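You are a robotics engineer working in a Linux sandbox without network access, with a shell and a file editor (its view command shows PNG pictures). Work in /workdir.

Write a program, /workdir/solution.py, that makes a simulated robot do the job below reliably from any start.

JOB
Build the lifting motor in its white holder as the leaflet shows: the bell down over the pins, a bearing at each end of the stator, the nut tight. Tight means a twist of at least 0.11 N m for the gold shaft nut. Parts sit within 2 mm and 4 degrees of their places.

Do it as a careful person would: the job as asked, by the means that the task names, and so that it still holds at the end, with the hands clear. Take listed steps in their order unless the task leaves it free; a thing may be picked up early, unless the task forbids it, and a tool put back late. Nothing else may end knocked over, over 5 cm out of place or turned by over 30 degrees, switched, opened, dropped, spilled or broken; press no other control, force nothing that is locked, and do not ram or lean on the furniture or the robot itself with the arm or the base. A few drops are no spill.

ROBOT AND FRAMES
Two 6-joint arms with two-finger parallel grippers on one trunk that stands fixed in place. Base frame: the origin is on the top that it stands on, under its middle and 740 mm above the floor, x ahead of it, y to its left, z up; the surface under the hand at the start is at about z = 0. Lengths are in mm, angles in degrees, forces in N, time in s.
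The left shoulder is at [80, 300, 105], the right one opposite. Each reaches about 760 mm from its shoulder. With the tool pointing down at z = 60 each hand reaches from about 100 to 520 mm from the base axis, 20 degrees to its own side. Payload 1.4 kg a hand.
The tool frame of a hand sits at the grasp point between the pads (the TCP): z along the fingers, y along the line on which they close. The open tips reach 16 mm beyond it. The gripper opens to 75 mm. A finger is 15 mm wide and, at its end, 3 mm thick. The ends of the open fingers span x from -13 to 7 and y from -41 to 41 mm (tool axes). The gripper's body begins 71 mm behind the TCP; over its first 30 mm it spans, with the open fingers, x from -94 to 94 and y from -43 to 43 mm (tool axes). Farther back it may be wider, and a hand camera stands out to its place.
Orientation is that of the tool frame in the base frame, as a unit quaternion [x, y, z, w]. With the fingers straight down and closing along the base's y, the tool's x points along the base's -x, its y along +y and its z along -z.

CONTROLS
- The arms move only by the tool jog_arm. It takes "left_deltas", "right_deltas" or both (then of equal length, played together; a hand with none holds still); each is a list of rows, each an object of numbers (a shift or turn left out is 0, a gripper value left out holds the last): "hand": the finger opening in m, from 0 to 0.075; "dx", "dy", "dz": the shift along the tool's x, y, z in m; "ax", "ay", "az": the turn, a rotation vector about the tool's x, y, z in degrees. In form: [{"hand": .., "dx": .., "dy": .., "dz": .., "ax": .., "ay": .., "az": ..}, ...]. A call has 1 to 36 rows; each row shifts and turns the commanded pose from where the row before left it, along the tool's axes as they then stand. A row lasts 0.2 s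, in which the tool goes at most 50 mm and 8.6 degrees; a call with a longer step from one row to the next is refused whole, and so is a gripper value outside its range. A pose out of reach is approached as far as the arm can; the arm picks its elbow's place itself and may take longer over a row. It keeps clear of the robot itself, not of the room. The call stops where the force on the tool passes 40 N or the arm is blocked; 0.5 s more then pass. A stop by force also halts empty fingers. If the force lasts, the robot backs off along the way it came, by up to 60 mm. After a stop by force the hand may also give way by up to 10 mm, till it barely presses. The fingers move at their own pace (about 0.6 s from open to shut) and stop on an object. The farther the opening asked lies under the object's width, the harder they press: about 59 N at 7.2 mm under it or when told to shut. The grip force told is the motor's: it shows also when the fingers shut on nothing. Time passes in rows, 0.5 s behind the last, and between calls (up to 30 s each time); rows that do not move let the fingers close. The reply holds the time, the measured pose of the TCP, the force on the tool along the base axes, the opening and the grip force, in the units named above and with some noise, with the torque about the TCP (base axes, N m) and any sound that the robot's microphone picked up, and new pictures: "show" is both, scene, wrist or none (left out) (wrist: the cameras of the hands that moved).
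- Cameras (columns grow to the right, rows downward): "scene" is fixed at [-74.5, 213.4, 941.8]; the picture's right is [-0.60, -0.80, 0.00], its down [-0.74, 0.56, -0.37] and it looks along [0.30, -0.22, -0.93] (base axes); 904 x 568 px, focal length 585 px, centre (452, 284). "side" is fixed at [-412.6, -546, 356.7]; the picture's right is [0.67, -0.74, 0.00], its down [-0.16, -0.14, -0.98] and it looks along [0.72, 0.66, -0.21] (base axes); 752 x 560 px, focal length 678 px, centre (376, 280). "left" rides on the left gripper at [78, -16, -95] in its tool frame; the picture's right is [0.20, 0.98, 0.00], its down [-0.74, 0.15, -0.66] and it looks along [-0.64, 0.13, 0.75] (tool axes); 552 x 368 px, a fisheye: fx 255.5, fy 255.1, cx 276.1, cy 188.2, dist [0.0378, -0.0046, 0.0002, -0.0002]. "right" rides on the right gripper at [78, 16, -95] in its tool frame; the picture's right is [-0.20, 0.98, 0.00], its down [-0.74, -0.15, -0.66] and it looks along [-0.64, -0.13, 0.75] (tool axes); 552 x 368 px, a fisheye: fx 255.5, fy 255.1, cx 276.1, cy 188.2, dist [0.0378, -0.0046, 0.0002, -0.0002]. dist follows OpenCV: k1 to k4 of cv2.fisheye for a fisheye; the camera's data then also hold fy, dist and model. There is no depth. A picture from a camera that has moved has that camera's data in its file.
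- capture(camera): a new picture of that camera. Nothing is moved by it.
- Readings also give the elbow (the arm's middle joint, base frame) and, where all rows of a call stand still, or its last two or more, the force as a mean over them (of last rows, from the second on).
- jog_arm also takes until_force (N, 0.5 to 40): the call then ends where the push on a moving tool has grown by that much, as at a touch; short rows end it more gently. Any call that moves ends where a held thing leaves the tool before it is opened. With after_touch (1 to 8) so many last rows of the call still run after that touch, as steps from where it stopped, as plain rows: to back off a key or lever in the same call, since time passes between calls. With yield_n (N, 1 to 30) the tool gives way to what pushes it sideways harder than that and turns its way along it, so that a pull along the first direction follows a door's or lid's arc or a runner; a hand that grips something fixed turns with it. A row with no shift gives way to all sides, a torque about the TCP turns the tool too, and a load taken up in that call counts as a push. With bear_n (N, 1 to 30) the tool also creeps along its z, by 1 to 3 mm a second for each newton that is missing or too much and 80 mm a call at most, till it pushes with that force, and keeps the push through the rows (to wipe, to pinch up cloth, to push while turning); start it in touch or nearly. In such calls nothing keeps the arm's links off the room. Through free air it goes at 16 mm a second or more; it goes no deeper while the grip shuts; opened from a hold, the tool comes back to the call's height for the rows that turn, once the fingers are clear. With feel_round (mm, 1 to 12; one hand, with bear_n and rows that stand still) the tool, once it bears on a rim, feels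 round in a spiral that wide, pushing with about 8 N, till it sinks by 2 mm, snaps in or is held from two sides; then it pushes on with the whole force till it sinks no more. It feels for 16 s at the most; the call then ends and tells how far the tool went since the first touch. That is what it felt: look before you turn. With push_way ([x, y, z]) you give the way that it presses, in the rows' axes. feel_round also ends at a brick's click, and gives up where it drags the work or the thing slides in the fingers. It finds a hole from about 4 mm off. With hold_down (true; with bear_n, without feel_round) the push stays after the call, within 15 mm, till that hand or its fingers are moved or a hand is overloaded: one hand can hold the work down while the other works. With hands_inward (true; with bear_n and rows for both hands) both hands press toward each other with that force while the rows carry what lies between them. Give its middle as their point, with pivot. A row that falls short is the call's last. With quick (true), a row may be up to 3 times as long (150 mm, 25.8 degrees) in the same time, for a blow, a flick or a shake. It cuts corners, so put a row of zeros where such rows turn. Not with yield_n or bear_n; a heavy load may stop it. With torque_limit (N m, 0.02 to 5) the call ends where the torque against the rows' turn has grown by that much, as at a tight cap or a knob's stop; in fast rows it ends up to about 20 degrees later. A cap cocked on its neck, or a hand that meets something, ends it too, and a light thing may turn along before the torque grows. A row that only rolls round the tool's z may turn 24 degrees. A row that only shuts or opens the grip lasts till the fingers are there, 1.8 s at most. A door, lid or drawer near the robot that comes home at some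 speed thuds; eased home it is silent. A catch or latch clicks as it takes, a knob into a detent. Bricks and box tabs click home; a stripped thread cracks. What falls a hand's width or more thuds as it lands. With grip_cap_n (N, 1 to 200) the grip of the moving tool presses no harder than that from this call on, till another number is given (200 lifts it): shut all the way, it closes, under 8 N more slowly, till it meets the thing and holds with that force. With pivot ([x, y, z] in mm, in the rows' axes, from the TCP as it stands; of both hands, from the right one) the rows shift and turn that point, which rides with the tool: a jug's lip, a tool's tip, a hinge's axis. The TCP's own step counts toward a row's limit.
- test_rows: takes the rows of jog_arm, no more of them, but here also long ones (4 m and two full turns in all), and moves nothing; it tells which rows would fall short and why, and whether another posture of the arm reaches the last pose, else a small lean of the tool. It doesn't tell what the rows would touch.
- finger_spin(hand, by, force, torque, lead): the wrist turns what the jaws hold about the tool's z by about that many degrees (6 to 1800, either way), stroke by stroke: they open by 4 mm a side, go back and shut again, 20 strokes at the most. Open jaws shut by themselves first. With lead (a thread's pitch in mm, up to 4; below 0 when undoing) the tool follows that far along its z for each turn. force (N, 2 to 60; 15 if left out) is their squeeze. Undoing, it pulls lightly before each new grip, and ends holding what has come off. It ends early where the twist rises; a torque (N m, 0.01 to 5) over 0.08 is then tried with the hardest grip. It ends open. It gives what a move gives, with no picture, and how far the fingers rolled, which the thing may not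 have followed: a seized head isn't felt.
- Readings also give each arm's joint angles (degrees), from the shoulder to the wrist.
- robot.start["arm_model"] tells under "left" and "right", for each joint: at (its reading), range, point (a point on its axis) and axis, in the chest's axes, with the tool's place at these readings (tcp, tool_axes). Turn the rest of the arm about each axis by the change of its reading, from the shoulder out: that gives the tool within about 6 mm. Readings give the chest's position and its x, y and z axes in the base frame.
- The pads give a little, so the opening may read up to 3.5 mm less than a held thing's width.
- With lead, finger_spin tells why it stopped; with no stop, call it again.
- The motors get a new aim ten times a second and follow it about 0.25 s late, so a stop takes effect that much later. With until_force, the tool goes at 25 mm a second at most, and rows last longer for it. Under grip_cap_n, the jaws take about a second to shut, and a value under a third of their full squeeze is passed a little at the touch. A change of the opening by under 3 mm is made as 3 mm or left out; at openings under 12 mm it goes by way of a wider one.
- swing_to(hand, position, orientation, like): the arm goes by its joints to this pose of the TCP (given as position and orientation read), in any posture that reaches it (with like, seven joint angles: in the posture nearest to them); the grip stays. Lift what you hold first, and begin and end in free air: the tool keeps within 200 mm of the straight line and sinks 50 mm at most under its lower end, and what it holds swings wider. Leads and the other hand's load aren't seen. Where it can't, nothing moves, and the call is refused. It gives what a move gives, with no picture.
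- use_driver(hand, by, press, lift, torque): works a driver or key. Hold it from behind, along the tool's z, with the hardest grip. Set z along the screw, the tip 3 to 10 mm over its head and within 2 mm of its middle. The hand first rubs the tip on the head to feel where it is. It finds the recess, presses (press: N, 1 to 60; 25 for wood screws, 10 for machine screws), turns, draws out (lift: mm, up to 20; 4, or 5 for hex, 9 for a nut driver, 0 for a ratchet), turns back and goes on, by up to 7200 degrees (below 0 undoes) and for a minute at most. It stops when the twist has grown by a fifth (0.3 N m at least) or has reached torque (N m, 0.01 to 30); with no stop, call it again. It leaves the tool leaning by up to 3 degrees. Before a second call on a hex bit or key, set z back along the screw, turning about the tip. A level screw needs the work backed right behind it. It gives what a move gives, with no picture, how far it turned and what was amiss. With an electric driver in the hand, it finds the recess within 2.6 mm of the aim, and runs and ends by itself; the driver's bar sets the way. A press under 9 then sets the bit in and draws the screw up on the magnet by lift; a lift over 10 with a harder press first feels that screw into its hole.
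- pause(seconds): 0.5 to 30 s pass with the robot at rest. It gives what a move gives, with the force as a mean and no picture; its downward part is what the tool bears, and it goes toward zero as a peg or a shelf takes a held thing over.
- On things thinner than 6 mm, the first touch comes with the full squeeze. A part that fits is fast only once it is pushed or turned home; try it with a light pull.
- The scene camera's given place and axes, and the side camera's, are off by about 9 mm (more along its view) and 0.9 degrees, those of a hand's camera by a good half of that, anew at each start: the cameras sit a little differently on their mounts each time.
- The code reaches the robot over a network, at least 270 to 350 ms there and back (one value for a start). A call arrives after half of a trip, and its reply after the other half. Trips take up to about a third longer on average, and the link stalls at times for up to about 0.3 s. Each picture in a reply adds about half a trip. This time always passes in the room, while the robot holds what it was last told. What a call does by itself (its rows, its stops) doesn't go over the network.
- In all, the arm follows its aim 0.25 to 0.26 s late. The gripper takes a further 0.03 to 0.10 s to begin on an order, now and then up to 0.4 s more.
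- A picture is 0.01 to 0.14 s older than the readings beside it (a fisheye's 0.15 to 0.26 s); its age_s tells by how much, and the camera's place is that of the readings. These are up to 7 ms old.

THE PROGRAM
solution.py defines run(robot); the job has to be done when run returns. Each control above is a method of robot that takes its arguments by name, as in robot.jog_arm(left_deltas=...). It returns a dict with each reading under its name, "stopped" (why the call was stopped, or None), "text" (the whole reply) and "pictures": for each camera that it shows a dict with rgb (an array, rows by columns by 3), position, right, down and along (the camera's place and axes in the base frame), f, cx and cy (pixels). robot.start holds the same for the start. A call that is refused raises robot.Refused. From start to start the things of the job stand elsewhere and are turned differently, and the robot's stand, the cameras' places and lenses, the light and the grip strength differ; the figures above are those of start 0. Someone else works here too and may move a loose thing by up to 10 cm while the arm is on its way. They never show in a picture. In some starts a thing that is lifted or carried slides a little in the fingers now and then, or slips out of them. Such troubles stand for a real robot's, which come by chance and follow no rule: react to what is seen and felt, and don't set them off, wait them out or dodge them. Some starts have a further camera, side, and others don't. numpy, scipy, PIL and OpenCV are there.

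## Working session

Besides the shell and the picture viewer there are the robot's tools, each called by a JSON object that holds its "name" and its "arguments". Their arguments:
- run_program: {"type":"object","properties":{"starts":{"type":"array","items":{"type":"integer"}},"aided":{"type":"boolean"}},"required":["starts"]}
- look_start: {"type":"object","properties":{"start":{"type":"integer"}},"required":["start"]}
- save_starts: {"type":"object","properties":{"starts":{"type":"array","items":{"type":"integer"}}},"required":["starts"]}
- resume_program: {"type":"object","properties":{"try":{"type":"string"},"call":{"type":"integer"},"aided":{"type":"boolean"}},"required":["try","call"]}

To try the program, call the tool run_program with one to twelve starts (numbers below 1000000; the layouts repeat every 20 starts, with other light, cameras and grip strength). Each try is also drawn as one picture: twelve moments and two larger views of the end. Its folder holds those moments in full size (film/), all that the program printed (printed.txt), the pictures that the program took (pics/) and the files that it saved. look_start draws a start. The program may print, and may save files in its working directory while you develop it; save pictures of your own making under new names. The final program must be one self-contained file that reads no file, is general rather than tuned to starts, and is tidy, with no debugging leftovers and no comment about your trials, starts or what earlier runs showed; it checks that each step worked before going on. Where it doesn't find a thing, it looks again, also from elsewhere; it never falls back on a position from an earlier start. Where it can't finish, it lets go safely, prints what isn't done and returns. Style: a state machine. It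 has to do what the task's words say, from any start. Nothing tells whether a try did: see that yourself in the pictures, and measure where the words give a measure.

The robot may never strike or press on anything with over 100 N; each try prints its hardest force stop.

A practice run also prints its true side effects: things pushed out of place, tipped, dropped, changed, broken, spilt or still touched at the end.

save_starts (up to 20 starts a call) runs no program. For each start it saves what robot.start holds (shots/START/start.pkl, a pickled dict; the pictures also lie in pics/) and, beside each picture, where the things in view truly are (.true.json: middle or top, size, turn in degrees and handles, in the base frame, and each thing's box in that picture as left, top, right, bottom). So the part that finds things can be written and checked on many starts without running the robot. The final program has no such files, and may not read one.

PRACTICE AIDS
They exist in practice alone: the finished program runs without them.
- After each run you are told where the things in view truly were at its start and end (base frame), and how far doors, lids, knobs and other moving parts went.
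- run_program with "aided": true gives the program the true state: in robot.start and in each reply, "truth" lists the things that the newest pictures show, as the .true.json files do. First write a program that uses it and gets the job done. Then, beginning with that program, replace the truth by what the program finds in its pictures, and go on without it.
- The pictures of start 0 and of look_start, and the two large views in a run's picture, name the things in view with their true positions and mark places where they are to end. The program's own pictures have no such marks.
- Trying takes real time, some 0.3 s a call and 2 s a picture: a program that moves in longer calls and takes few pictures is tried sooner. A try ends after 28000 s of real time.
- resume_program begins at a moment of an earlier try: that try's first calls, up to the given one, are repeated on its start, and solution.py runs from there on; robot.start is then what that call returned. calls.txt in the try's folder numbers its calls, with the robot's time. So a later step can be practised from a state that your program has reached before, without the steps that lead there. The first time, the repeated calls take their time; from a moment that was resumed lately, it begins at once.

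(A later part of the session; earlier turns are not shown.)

```bash
cd /workdir && cat runs/015_start0/log.txt | head -300; wc -l src/*.py
```

```text
   0.0 survey 0
   8.5 calibrate 5
left [True, True, True, True, True] [ -0.54   0.12   0.04  -2.06  -2.32  -2.03   6.33  13.15  -0.78  -0.26  -0.13   0.23  -1.2    5.71 -10.09] [-0.2   0.06 -0.  ] 0.775
right [True, True, True, True, True] [-0.31 -0.03  0.59  3.16 -1.74 -2.87 31.14 10.76 -2.95 -0.24 -0.17 -0.18 -3.66  4.37 -3.33] [0.   0.03 0.01] 0.7625
  57.9 find 27
   found [(array([-108.1,  148.5,    0. ]), 0.91)]
  64.0 plan 30
   plan left lean 0 yaw 0.0 -61.40805254240166 [-0.1   0.05  8.  ]
  64.0 approach 32
   near [(array([-108.1,  148.5,   -0. ]), 0.96)] True
  71.8 grip 34
   pre [-108.11  148.68   -0.03] 0.95625 [ 0.34 -0.41  0.29] True
   pre [-108.16  148.37   -0.07] 0.8875 [ 0.18 -0.05  0.29] True
   gripped [-107.91  148.65   -0.08] 0.83125 56.2 [-107.96  148.97   24.4 ]
  78.5 lift 40
     watch [-107.89  147.98   11.17] [ 0.2  -0.36] still 0.16 0.83 slid [0.03 0.09 0.2 ] 0.1 0.82 [ 0.21 -0.17 -2.15] 56.2
     watch [-109.93  146.56   41.77] [ 0.26 -0.47] still 0.14 0.72 slid [-0.21  0.14  0.73] -0.5 0.72 [ 0.24  1.02 -2.55] 56.2
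  83.7 carry 42
     watch [-2.64 -2.67 49.12] [-0.1   0.44] still 1.40 0.14 slid [2.57 0.14 1.03] -2.5 0.34 [-2.86  5.85 -2.51] 56.2
  87.2 align 44
     watch [ 0.04  1.2  21.34] [ 0.19 -0.18] still 1.07 0.12 slid [-1.14  0.01  9.  ] -0.7 0.86 [-0.3 -1.3 -2. ] 55.9
     SLID
   spokes off -0.7249935182587564
     watch [ 1.24  0.04 17.57] [-0.08  0.09] still 0.11 0.86 slid [ 0.14  0.02 -0.13] 0.2 0.84 [-1.   2.3 -0.4] 55.9
   spokes off -0.1903072983383538
     watch [ 0.12 -0.5  17.54] [-0.08  0.09] still 0.12 0.86 slid [ 0.12  0.05 -0.1 ] 0.3 0.86 [-0.5  1.8 -1. ] 55.9
   spokes off -0.10493790400116154
 104.2 lower 62
     watch [-0.4   0.58 12.33] [-0.   -0.08] still 0.03 0.84 slid [-0.05  0.02  0.12] -0.1 0.84 [ 1.43 -2.47  0.31] 55.9
   lower 5.9 push 0.7 stuck 0
     watch [-0.38  0.46  8.75] [-0.03 -0.02] still 0.07 0.71 slid [-0.79  0.28  1.31] -1.1 0.79 [-0.34  0.88 -0.22] 55.9
   lower 5.2 push 2.3 stuck 0
     watch [-0.45  0.57  8.07] [-0.07  0.06] still 0.05 0.69 slid [-0.57  0.22  0.97] -0.8 0.72 [ 1.58 -4.02  3.14] 55.9
   lower 4.3 push 5.9 stuck 1
 110.7 release 65
 116.0 check 68
   CHECK [-0.1  -0.44  6.8 ] [-0.04  0.87] 0.875 -1.1970258081288314
   axis [-0.28  0.42  0.  ]
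 116.0 find 68
   found [(array([ 66.2, 266.9,  20. ]), 0.77), (array([ 81.5, 168.4,  20. ]), 0.56), (array([ 75.7, 266.9,   0. ]), 0.64), (array([ 90. , 166.1,   0. ]), 0.51)]
 123.1 plan 71
   plan left lean 0 yaw 0.0 -41.40499034330356 [-0.28  0.42 17.5 ]
 123.1 approach 73
   near [(array([ 66.6, 267. ,  20. ]), 1.0), (array([ 82.6, 168.1,  20. ]), 0.98), (array([ 93.9, 154.6,   0. ]), 0.51)] True
 129.8 grip 75
   pre [ 66.58 266.92  20.02] 1.0 [-0.16 -1.01 -0.14] True
   pre [ 66.55 266.93  20.02] 1.0 [ 0.95 -0.48 -0.27] True
   gripped [ 67.07 268.04  20.02] 0.9672131147540983 20.5 [ 66.6  268.    34.86]
 138.7 lift 83
     watch [ 66.24 268.4   31.15] [ 0.29 -0.11] still 0.06 0.92 slid [-0.4  0.1  0.5] -0.1 0.92 [-0.47 -0.14 -1.85] 20.5
     watch [ 68.33 266.8   61.87] [ 0.21 -0.09] still 0.07 0.93 slid [-0.5   0.13  0.64] 0.2 0.90 [-0.13  0.83 -1.35] 20.5
 143.9 carry 85
     watch [-1.65  0.43 67.77] [-0.08 -0.31] still 0.08 0.92 slid [-0.48  0.06  0.6 ] 0.3 0.93 [-1.64  3.17 -1.61] 20.5
 148.2 align 87
     watch [-1.44  0.35 64.46] [-0.04 -0.37] still 0.08 0.85 slid [-0.32  0.02  0.39] 0.5 0.84 [ 1.1 -2.6  1.8] 20.5
     watch [ 0.04  0.33 59.66] [ 0.09 -0.17] still 0.07 0.89 slid [-0.44  0.1   0.57] 0.3 0.90 [ 0.8 -2.7  0.2] 20.5
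 151.1 lower 91
     watch [ 0.37  0.28 53.17] [ 0.11 -0.04] still 0.06 0.87 slid [-0.6   0.15  0.99] 0.9 0.87 [ 1.3  -3.68  1.31] 20.5
   lower 5.9 push -0.6 stuck 0
     watch [ 0.28  0.55 45.51] [ 0.18 -0.12] still 0.20 0.79 slid [-0.2   0.02 -0.03] -1.9 0.85 [ 0.79 -2.82  0.86] 20.5
   lower 6.5 push -1.8 stuck 0
     watch [ 0.38  0.46 34.39] [0.1 0.1] still 0.06 0.74 slid [-0.07 -0.02  0.08] 0.4 0.72 [ 0.35 -1.72  0.83] 20.5
   lower 11.8 push -1.1 stuck 0
     watch [ 0.22  0.46 22.63] [0.04 0.37] still 0.08 0.62 slid [-0.52  0.13  0.62] -1.5 0.61 [ 1.08 -3.03  0.35] 20.5
   lower 11.1 push -1.8 stuck 0
     watch [ 0.24  0.41 14.52] [-0.05  0.6 ] still 0.06 0.51 slid [-0.11  0.03  0.27] 2.1 0.54 [ 0.75 -2.51  2.48] 20.5
   lower 11.8 push 1.9 stuck 0
 163.2 release 96
 168.9 check 99
   CHECK [-0.33  0.21 16.65] [ 0.46 -0.42] 0.9016393442622951 1.650645598795844
 168.9 find 99
   found [(array([   5. , -133.8,    0. ]), 0.88)]
 176.0 plan 102
   plan right lean 0 yaw 0.0 53.089775666501104 [-0.28  0.42 15.  ]
 176.0 approach 104
   near [(array([   5. , -133.7,    0.1]), 0.86)] True
 183.3 grip 106
   pre [   4.98 -133.82    0.12] 0.8303030303030303 [-0.46  0.01  1.79] True
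   pre [   5.07 -133.82    0.18] 0.7696969696969697 [ 0.43  0.1  -1.11] True
   gripped [   5.08 -133.93    0.19] 0.793939393939394 44.1 [   5.42 -133.65   35.63]
 193.3 lift 115
     watch [   4.56 -134.15   11.18] [-0.02 -0.05] still 0.02 0.81 slid [ 0.22 -0.01 -0.41] 0.5 0.85 [ 0.03  0.34 -3.24] 44.1
     watch [   0.55 -134.05   63.96] [-0.07 -0.06] still 0.03 0.81 slid [ 0.1  -0.02 -0.23] 0.4 0.84 [-0.76 -0.68 -3.73] 44.1
 199.2 carry 117
     watch [ 0.81 -0.29 68.31] [-0.13  0.08] still 0.04 0.79 slid [-0.   -0.05 -0.1 ] 0.4 0.82 [-1.64 -2.62 -2.23] 44.1
 202.3 align 119
     watch [ 0.02  0.41 64.51] [-0.06  0.17] still 0.04 0.82 slid [-0.05 -0.05  0.01] 0.1 0.82 [ 0.9  0.2 -0.7] 44.1
     watch [-1.05  0.7  57.82] [0.21 0.03] still 0.02 0.82 slid [ 0.05 -0.02 -0.13] 0.2 0.82 [-0.2  0.  -1.1] 44.1
     watch [-0.53 -0.15 58.67] [0.02 0.25] still 0.03 0.81 slid [-0.06 -0.03  0.01] 0.2 0.81 [-0.3 -0.6 -1.7] 44.1
 212.8 lower 131
     watch [ 0.38  1.11 57.28] [-0.2  -0.02] still 0.03 0.84 slid [ 0.01 -0.03 -0.12] 0.3 0.84 [ 0.26  0.59 -0.94] 44.1
   lower 3.7 push 2.4 stuck 0
     watch [ 0.43  1.15 56.11] [-0.22 -0.05] still 0.05 0.82 slid [ 0.   -0.05 -0.04] 0.1 0.82 [ 0.85  1.44 -0.26] 43.7
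   lower 1.4 push 2.6 stuck 0
     watch [ 0.06  0.64 54.26] [-0.17  0.03] still 0.05 0.85 slid [-0.1  -0.03  0.01] 0.3 0.83 [ 0.52  0.89 -0.23] 43.7
   lower 1.2 push 1.9 stuck 0
     watch [-0.03  0.45 52.83] [-0.18  0.01] still 0.01 0.82 slid [-0.01 -0.01 -0.03] 0.1 0.82 [-0.03  0.17 -0.68] 43.7
   lower 1.8 push 2.3 stuck 0
     watch [ 0.35  1.   46.  ] [-0.31 -0.16] still 0.01 0.81 slid [ 0.05  0.01 -0.01] -0.2 0.81 [0.27 1.08 0.38] 43.7
   lower 7.7 push 3.2 stuck 0
     watch [ 0.42  1.06 39.49] [-0.32 -0.2 ] still 0.03 0.82 slid [-0.02 -0.04 -0.03] 0.1 0.82 [ 0.03  0.87 -0.16] 43.7
   lower 6.8 push 3.5 stuck 0
     watch [ 0.17  0.63 32.56] [-0.26 -0.11] still 0.04 0.84 slid [-0.08 -0.05  0.06] 0.1 0.82 [ 0.18  1.07 -0.01] 43.7
   lower 6.5 push 3.1 stuck 0
     watch [ 0.23  0.64 26.  ] [-0.26 -0.11] still 0.04 0.83 slid [ 0.03 -0.04 -0.13] 0.3 0.85 [-0.38 -0.04 -0.21] 43.7
   lower 6.9 push 3.4 stuck 0
     watch [ 0.04  0.14 19.15] [-0.27 -0.07] still 0.03 0.76 slid [ 0.18 -0.   -0.01] -0.7 0.78 [ 0.3   1.23 -0.55] 43.7
   lower 6.6 push 3.1 stuck 0
     watch [ 0.26  0.39 15.59] [-0.26 -0.05] still 0.02 0.73 slid [ 0.07 -0.03  0.15] -0.9 0.74 [0.   0.62 2.58] 43.7
   lower 4.7 push 4.3 stuck 0
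 233.1 release 141
 238.0 check 144
   CHECK [ 0.28 -0.01 16.18] [-0.51  0.39] 0.8303030303030303 1.1778435765163842
 238.0 find 144
   found [(array([ 81.7, 168.9,  20. ]), 0.69), (array([ 91.6, 165.8,   0. ]), 0.59)]
 244.3 plan 147
   plan left lean 0 yaw 0.0 -81.40499034330355 [-0.28  0.42 44.5 ]
 244.3 approach 149
   near [(array([ 82.5, 168.5,  20. ]), 1.0)] True
 251.3 grip 151
   pre [ 82.45 168.54  20.01] 1.0 [-0.11 -0.84 -0.95] True
   pre [ 82.43 168.48  20.02] 0.9836065573770492 [-0.3  -0.62 -0.88] True
   gripped [ 82.31 168.67  20.02] 0.9180327868852459 20.1 [ 82.07 168.63  34.82]
 259.0 lift 158
     watch [ 82.49 168.6   31.89] [ 0.06 -0.05] still 0.09 0.93 slid [-0.67  0.23  0.96] -0.4 0.92 [-1.47  0.89 -1.6 ] 20.1
     watch [ 82.79 167.98  62.77] [ 0.2  -0.13] still 0.08 0.89 slid [-0.37  0.14  0.54] -0.2 0.92 [-1.27  1.4  -1.91] 20.1
 264.3 carry 160
     watch [-0.83 -0.91 68.  ] [-0.35  0.11] still 0.04 0.80 slid [-0.13  0.07  0.24] 1.4 0.80 [-2.42  5.27 -1.92] 20.1
 267.8 align 162
     watch [-0.68  1.03 62.42] [-0.05 -0.3 ] still 0.07 0.84 slid [-0.66  0.14  1.02] 0.6 0.84 [-0.8  1.5 -0.8] 20.1
     watch [-0.37  0.6  59.25] [-0.08 -0.24] still 0.13 0.82 slid [-0.44  0.14  0.66] 1.2 0.84 [-0.3 -0.9  0.8] 20.1
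 273.9 lower 169
     watch [ 0.67  0.02 52.92] [-0.13 -0.06] still 0.08 0.77 slid [-0.38  0.12  0.58] 1.4 0.82 [ 0.2  -1.61  1.28] 20.1
   lower 5.9 push -0.5 stuck 0
     watch [ 0.39  0.49 46.4 ] [-0.23  0.21] still 0.22 0.82 slid [-0.58  0.1   0.52] -1.3 0.80 [ 0.48 -1.16  2.32] 20.1
   lower 10.5 push 3.5 stuck 0
     watch [ 0.39  0.49 46.37] [-0.27  0.3 ] still 0.11 0.82 slid [-0.74  0.14  0.88] -0.9 0.85 [ 2.32 -6.    6.85] 20.1
   lower 4.3 push 7.8 stuck 1
     watch [ 0.43  0.44 46.36] [-0.46  0.7 ] still 0.18 0.77 slid [-0.36  0.12  0.29] -0.6 0.77 [ 1.78 -3.96  4.63] 20.1
   lower 0.0 push 7.7 stuck 2
     watch [ 0.45  0.43 46.4 ] [-0.45  0.7 ] still 0.10 0.82 slid [-0.42  0.14  0.52] 0.1 0.82 [ 0.51 -0.67  4.04] 20.1
   lower 0.0 push 7.8 stuck 3
     watch [ 0.43  0.42 46.39] [-0.45  0.7 ] still 0.10 0.87 slid [-0.2   0.02  0.14] -0.0 0.85 [ 0.51 -1.17  4.11] 20.1
   lower 0.0 push 7.8 stuck 4
     watch [ 0.44  0.39 46.44] [-0.54  0.89] still 0.07 0.74 slid [-0.44  0.11  0.62] 1.0 0.79 [ 1.52 -3.87  4.86] 20.1
   lower 0.0 push 7.8 stuck 5
     watch [ 0.44  0.33 46.46] [-0.75  1.31] still 0.14 0.84 slid [-0.68  0.16  0.81] 0.1 0.85 [ 2.1  -4.41  4.85] 20.1
   lower 0.0 push 7.8 stuck 6
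     watch [ 0.4   0.31 46.46] [-0.93  1.62] still 0.10 0.82 slid [-0.79  0.19  1.02] -0.1 0.87 [ 2.29 -2.6   4.57] 20.1
   lower 0.0 push 7.8 stuck 7
     watch [ 0.34  0.26 46.51] [-1.07  1.67] still 0.16 0.87 slid [-0.59  0.11  0.68] 0.4 0.84 [ 1.61 -0.81  4.06] 20.1
   lower 0.0 push 7.9 stuck 8
     watch [ 0.26  0.21 46.54] [-1.18  1.61] still 0.08 0.84 slid [-0.65  0.15  0.8 ] -0.2 0.84 [0.   3.44 2.52] 20.1
   lower 0.0 push 7.9 stuck 9
     watch [ 0.25  0.2  46.48] [-1.04  1.31] still 0.10 0.82 slid [-0.69  0.14  0.88] -0.5 0.85 [-0.82  2.14  2.18] 20.1
   lower 0.0 push 7.9 stuck 10
     watch [ 0.27  0.26 46.48] [-1.02  1.31] still 0.16 0.75 slid [-0.57  0.12  0.63] 0.1 0.80 [ 2.01 -3.92  4.86] 20.1
   lower 0.0 push 7.9 stuck 11
     watch [ 0.36  0.24 46.54] [-1.32  2.03] still 0.17 0.80 slid [-0.61  0.05  0.62] -0.6 0.80 [ 2.41 -4.76  4.77] 20.1
   lower 0.0 push 7.9 stuck 12
     watch [ 0.44  0.16 46.75] [-1.74  2.94] still 0.17 0.85 slid [-0.35  0.08  0.31] 0.0 0.85 [ 2.12 -5.09  4.92] 20.1
   lower 0.0 push 8.1 stuck 13
     watch [ 0.29  0.37 46.88] [-2.08  3.65] still 0.18 0.89 slid [-0.32  0.05  0.24] -0.0 0.89 [ 3.24 -5.75  4.43] 20.1
   lower 0.0 push 8.2 stuck 14
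     watch [ 0.17  0.41 46.8 ] [-2.19  3.82] still 0.16 0.84 slid [-0.6   0.15  0.7 ] 0.1 0.85 [ 3.54 -4.29  4.57] 20.1
   lower 0.0 push 8.1 stuck 15
     watch [-0.46  0.24 46.94] [-2.72  3.57] still 0.14 0.82 slid [-0.61  0.2   0.8 ] 1.0 0.89 [ 4.04 -3.6   4.59] 20.1
   lower 0.0 push 8.3 stuck 16
     watch [-0.68  0.13 46.97] [-2.94  3.26] still 0.14 0.85 slid [-0.56  0.09  0.6 ] -0.0 0.85 [1.63 3.35 2.25] 20.1
   lower 0.0 push 8.3 stuck 17
     watch [-0.56  0.03 46.86] [-2.68  2.64] still 0.16 0.87 slid [-0.52  0.16  0.59] 0.5 0.87 [1.05 3.34 2.05] 20.1
   lower 0.0 push 8.2 stuck 18
     watch [-0.52  0.05 46.73] [-2.45  2.12] still 0.11 0.79 slid [-0.6   0.16  0.84] 1.4 0.82 [-0.15  3.24  2.02] 20.1
   lower 0.0 push 8.1 stuck 19
TROUBLE the bearing doesn't go down past 47 mm
 316.6 recover 191
 316.6 set_down 191
     watch [-26.1   96.98  62.74] [0.85 0.01] still 0.02 0.82 slid [-0.83  0.15  1.12] -1.1 0.89 [ 1.65 -3.67  0.61] 20.1
     watch [-18.26  99.33  15.5 ] [0.12 0.73] still 0.04 0.87 slid [-0.56  0.14  0.73] 0.1 0.85 [-0.53  0.22  0.83] 20.1
 332.2 find 200
   found [(array([-24.9, 105.7,  20. ]), 0.79), (array([-18.5, 102.1,   0. ]), 0.79)]
 338.3 plan 203
   plan right lean 0 yaw 0.0 53.089775666501104 [-0.28  0.42 44.5 ]
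 338.3 approach 205
   near [(array([-18. , 101.5,  -0. ]), 1.0)] True
 347.7 grip 207
   pre [-18.01 101.62  -0.02] 1.0 [-0.54 -0.59  0.91] True
   pre [-17.97 101.62  -0.03] 1.0 [0.44 0.61 0.43] True
   gripped [-17.63 101.56  -0.03] 0.9836065573770492 20.1 [-17.78 101.65  17.2 ]
 366.6 lift 225
     watch [-18.49  99.75   9.32] [0.3 0.6] still 0.01 0.98 slid [-0.4  -0.06  0.58] 0.4 0.93 [ 0.07  0.57 -1.41] 20.1
     watch [-19.97  97.79  62.65] [0.27 0.49] still 0.03 0.98 slid [-0.24 -0.02  0.31] 0.3 0.95 [-0.6  -2.34 -2.57] 20.1
 372.4 carry 227
     watch [-3.69  3.07 69.91] [-0.06 -0.73] still 0.03 1.00 slid [-0.29 -0.03  0.39] 0.1 0.98 [1.73 2.74 0.64] 20.1
 375.1 align 229
     watch [ 0.3   0.85 63.16] [-0.12 -0.25] still 0.04 1.00 slid [-0.5  -0.05  0.66] 0.1 0.93 [-0.2 -0.2  0.8] 20.1
     watch [-0.53 -0.03 59.81] [-0.09 -0.22] still 0.03 1.00 slid [-0.44 -0.06  0.59] 0.0 0.97 [ 0.  -0.4 -0.6] 20.1
 388.3 lower 243
     watch [-0.29  0.21 58.39] [-0.18 -0.33] still 0.05 0.98 slid [-0.44 -0.07  0.56] -0.0 0.98 [0.47 1.08 0.83] 20.1
   lower 3.7 push 2.3 stuck 0
     watch [-0.16  0.3  56.82] [-0.21 -0.39] still 0.06 1.00 slid [-0.49 -0.07  0.63] -0.2 0.98 [0.27 0.37 0.83] 20.1
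   lower 1.4 push 2.2 stuck 0
     watch [ 0.11  0.63 55.32] [-0.26 -0.45] still 0.06 1.00 slid [-0.59 -0.1   0.79] -0.1 1.00 [-0.98 -0.7   0.55] 20.1
   lower 1.6 push 2.2 stuck 0
     watch [ 0.15  0.62 54.02] [-0.14 -0.29] still 0.04 1.00 slid [-0.61 -0.08  0.83] -0.1 0.98 [-0.37 -0.24  0.43] 20.1
   lower 1.5 push 2.4 stuck 0
     watch [ 0.17  0.54 53.95] [-0.14 -0.29] still 0.06 1.00 slid [-0.7  -0.08  0.94] -0.1 0.97 [-0.71  0.2   0.83] 20.1
   lower 1.3 push 3.7 stuck 1
     watch [-0.1   0.18 53.37] [-0.1  -0.22] still 0.04 1.00 slid [-0.53 -0.08  0.73] 0.1 1.00 [0.65 1.61 0.78] 20.1
   lower 0.1 push 3.2 stuck 2
     watch [-0.11  0.16 52.72] [-0.11 -0.24] still 0.02 0.98 slid [-0.53 -0.08  0.75] 0.5 0.98 [0.45 1.04 0.46] 20.1
   lower 0.6 push 3.1 stuck 3
     watch [ 0.11  0.45 52.08] [-0.06 -0.2 ] still 0.07 0.98 slid [-0.5  -0.07  0.68] 0.4 0.98 [-1.9  -1.8  -0.58] 20.1
   lower 0.6 push 3.1 stuck 4
     watch [ 0.1   0.32 50.32] [0.09 0.02] still 0.02 0.98 slid [-0.52 -0.06  0.76] 0.8 0.97 [-1.7  -1.65 -0.83] 20.1
   lower 0.6 push 2.0 stuck 0
     watch [ 0.09  0.53 44.57] [0.26 0.16] still 0.05 0.98 slid [-0.4  -0.04  0.53] 0.7 0.93 [-0.57  0.22  0.83] 20.1
   lower 7.6 push 3.8 stuck 0
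 406.7 release 253
 411.4 check 256
   CHECK [-0.17  0.45 39.31] [0.6  0.73] 0.8688524590163934 -0.6932951787131358
 411.4 find 256
   found [(array([ 74. , 217.6,  20. ]), 0.79), (array([ 82.6, 216.2,  -0. ]), 0.77)]
 417.6 plan 259
   plan left lean 0 yaw 0.0 (np.float64(-6.4049903433035595), np.float64(-116.40499034330355)) [-0.28  0.42 54.4 ]
 417.6 approach 261
   near [(array([ 74.6, 217.9,  20. ]), 0.71)] True
 424.6 grip 263
   pre [ 74.37 217.91  19.98] 0.6964285714285714 [-0.44 -0.84 -1.91] True
   pre [ 74.36 217.89  19.98] 0.7678571428571429 [0.56 1.58 0.61] True
   gripped [ 74.15 217.03  19.97] 0.6785714285714286 25.5 [ 73.95 217.07  40.4 ]
 435.4 lift 273
     watch [ 72.44 217.87  29.1 ] [ 0.8 -0.4] still 0.08 0.59 slid [-0.52  0.16  0.66] -0.3 0.59 [ 0.    0.38 -0.94] 25.5
     watch [ 73.62 215.46  61.01] [ 0.82 -0.41] still 0.08 0.61 slid [-0.4   0.16  0.69] -0.7 0.61 [-0.66  0.54 -1.96] 25.5
 440.6 carry 275
     watch [-1.96  3.51 69.84] [-0.26  0.36] still 0.70 0.50 slid [0.04 0.19 0.22] 2.7 0.57 [-2.83  3.72 -1.43] 25.5
     SLID
 444.6 align 277
     watch [ 0.    0.11 62.25] [ 0.29 -0.34] still 0.09 0.55 slid [-0.26  0.13  0.93] -2.9 0.57 [ 1.  -1.4  0.4] 25.5
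     watch [-0.19  0.57 59.2 ] [-0.04 -0.12] still 0.12 0.64 slid [-0.11  0.09 -0.04] 0.6 0.64 [-0.9  2.5 -0.8] 25.5
 451.8 lower 285
     watch [-0.73  0.05 55.3 ] [0.14 0.04] still 0.06 0.68 slid [-0.69  0.08  0.82] 0.2 0.70 [ 0.84 -1.81  1.52] 25.5
   lower 5.9 push 2.0 stuck 0
     watch [-0.88  0.32 55.37] [-0.03  0.34] still 0.06 0.62 slid [-0.9   0.07  0.72] 1.5 0.61 [ 2.1  -3.01  3.66] 25.5
   lower 3.9 push 5.9 stuck 1
     watch [-0.88  0.34 55.38] [-0.03  0.35] still 0.06 0.61 slid [-0.5   0.03  0.33] 1.3 0.70 [-0.51  0.14  1.63] 25.5
   lower 0.0 push 5.9 stuck 2
     watch [-0.85  0.36 55.36] [-0.02  0.34] still 0.07 0.64 slid [-0.57  0.14  1.27] -2.8 0.66 [-0.18 -0.19  1.73] 25.5
   lower 0.0 push 5.9 stuck 3
     watch [-0.7   0.33 55.26] [0.14 0.36] still 0.01 0.68 slid [-0.4   0.05  0.36] 0.8 0.75 [-2.56  3.   -0.2 ] 25.5
   lower 0.0 push 5.8 stuck 4
     watch [-0.25  0.62 55.21] [0.31 0.46] still 0.11 0.59 slid [-0.88  0.08  1.45] -1.6 0.70 [-1.39 -0.1  -0.26] 25.5
   lower 0.1 push 5.8 stuck 5
     watch [-0.24  0.71 55.18] [0.29 0.55] still 0.04 0.62 slid [-0.59  0.08  0.57] 0.9 0.61 [ 1.69 -3.79  3.1 ] 25.5
   lower 0.1 push 5.8 stuck 6
     watch [-0.24  0.75 55.19] [0.27 0.55] still 0.05 0.59 slid [-0.23  0.06  0.3 ] 0.0 0.55 [ 0.13 -1.2   2.18] 25.5
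   lower 0.0 push 5.9 stuck 7
     watch [-0.23  0.76 55.18] [0.29 0.54] still 0.03 0.62 slid [-0.42  0.03  0.43] 0.6 0.61 [-1.82  3.64 -0.59] 25.5
   lower 0.0 push 5.9 stuck 8
     watch [-0.16  0.67 55.13] [0.35 0.41] still 0.07 0.64 slid [-0.39  0.03  0.55] -0.1 0.68 [-1.86  2.81  0.07] 25.5
   lower 0.0 push 5.8 stuck 9
     watch [ 0.16  0.26 54.91] [ 0.7  -0.04] still 0.07 0.59 slid [-0.56  0.12  0.17] 2.6 0.68 [-3.72  4.3  -0.56] 25.5
   lower 0.0 push 5.6 stuck 10
 472.6 screw 296
   stroke 109.1786514923532 [ 0.4   0.08 75.54] 0.08 [-3.4  3.5  0.7] None
 477.0 regrip 297
   nut [-0.19  0.13 55.16] [1.83 0.24] 0.5714285714285714 [ 3.1  -2.25 -3.22] True
 490.5 screw 306
   stroke 218.37835910718178 [-0.85 -1.1  76.36] 0.09 [-0.7 -1.   1.1] None
 495.3 regrip 307
   nut [-0.1   0.44 54.52] [ 1.15 -1.39] 0.6428571428571429 [ 1.02 -0.05 -2.79] True
 505.7 screw 313
   stroke 327.63922258370883 [-0.15  0.45 74.93] 0.07 [-1.   0.8 -0.1] None
 510.1 regrip 314
   nut [-0.35  0.42 53.97] [1.82 0.51] 0.6428571428571429 [ 0.7  -0.55 -2.  ] True
 519.3 screw 319
   stroke 436.24473815383845 [-1.19 -0.64 74.23] 0.08 [ 1.8 -6.1  2. ] None
 523.9 regrip 320
   nut [ 0.03  0.57 53.21] [ 0.19 -0.48] 0.7678571428571429 [ 0.93  0.95 -1.96] True
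 536.5 screw 328
   stroke 545.399321941481 [-0.92 -1.35 74.95] 0.07 [0.3 0.2 1.9] None
 540.5 regrip 329
   nut [-0.08  0.45 53.24] [ 1.28 -0.15] 0.5892857142857143 [ 0.74  0.54 -4.24] True
 553.0 screw 337
   stroke 655.1757450558412 [-0.96 -1.53 75.51] 0.04 [ 1.6 -5.1  3. ] None
 557.8 regrip 338
   nut [ 0.34  0.32 52.53] [-0.75  0.57] 0.7321428571428571 [0.43 0.63 0.3 ] True
 566.1 screw 342
   stroke 763.4942931546582 [-1.06 -0.16 75.15] 0.07 [ 2.5 -8.1  1.9] None
 571.0 regrip 343
   nut [ 0.29  0.38 52.52] [-0.55  0.85] 0.6428571428571429 [ 0.04  0.18 -1.84] True
 582.3 screw 350
   stroke 872.4929502747045 [-0.99 -0.8  74.24] 0.08 [-0.7 -0.3 -0.8] None
 586.7 regrip 351
   nut [ 0.35  0.51 52.02] [-2.02  0.19] 0.6785714285714286 [-0.86 -0.82 -1.37] True
 596.1 screw 356
   stroke 981.4159198535222 [-0.78  0.82 72.86] 0.05 [ 1.3 -2.7  1.1] None
 600.5 regrip 357
   nut [ 0.59  0.48 51.44] [-1.75 -0.02] 0.7142857142857143 [-0.35 -0.01 -1.69] True
 608.7 screw 361
  142 src/a_geom.py
  113 src/b_mat.py
  273 src/c_parts.py
  296 src/d_arm.py
   18 src/dev.py
   51 src/e_hold.py
  487 src/f_job.py
    7 src/z_wrap.py
 1387 total
```

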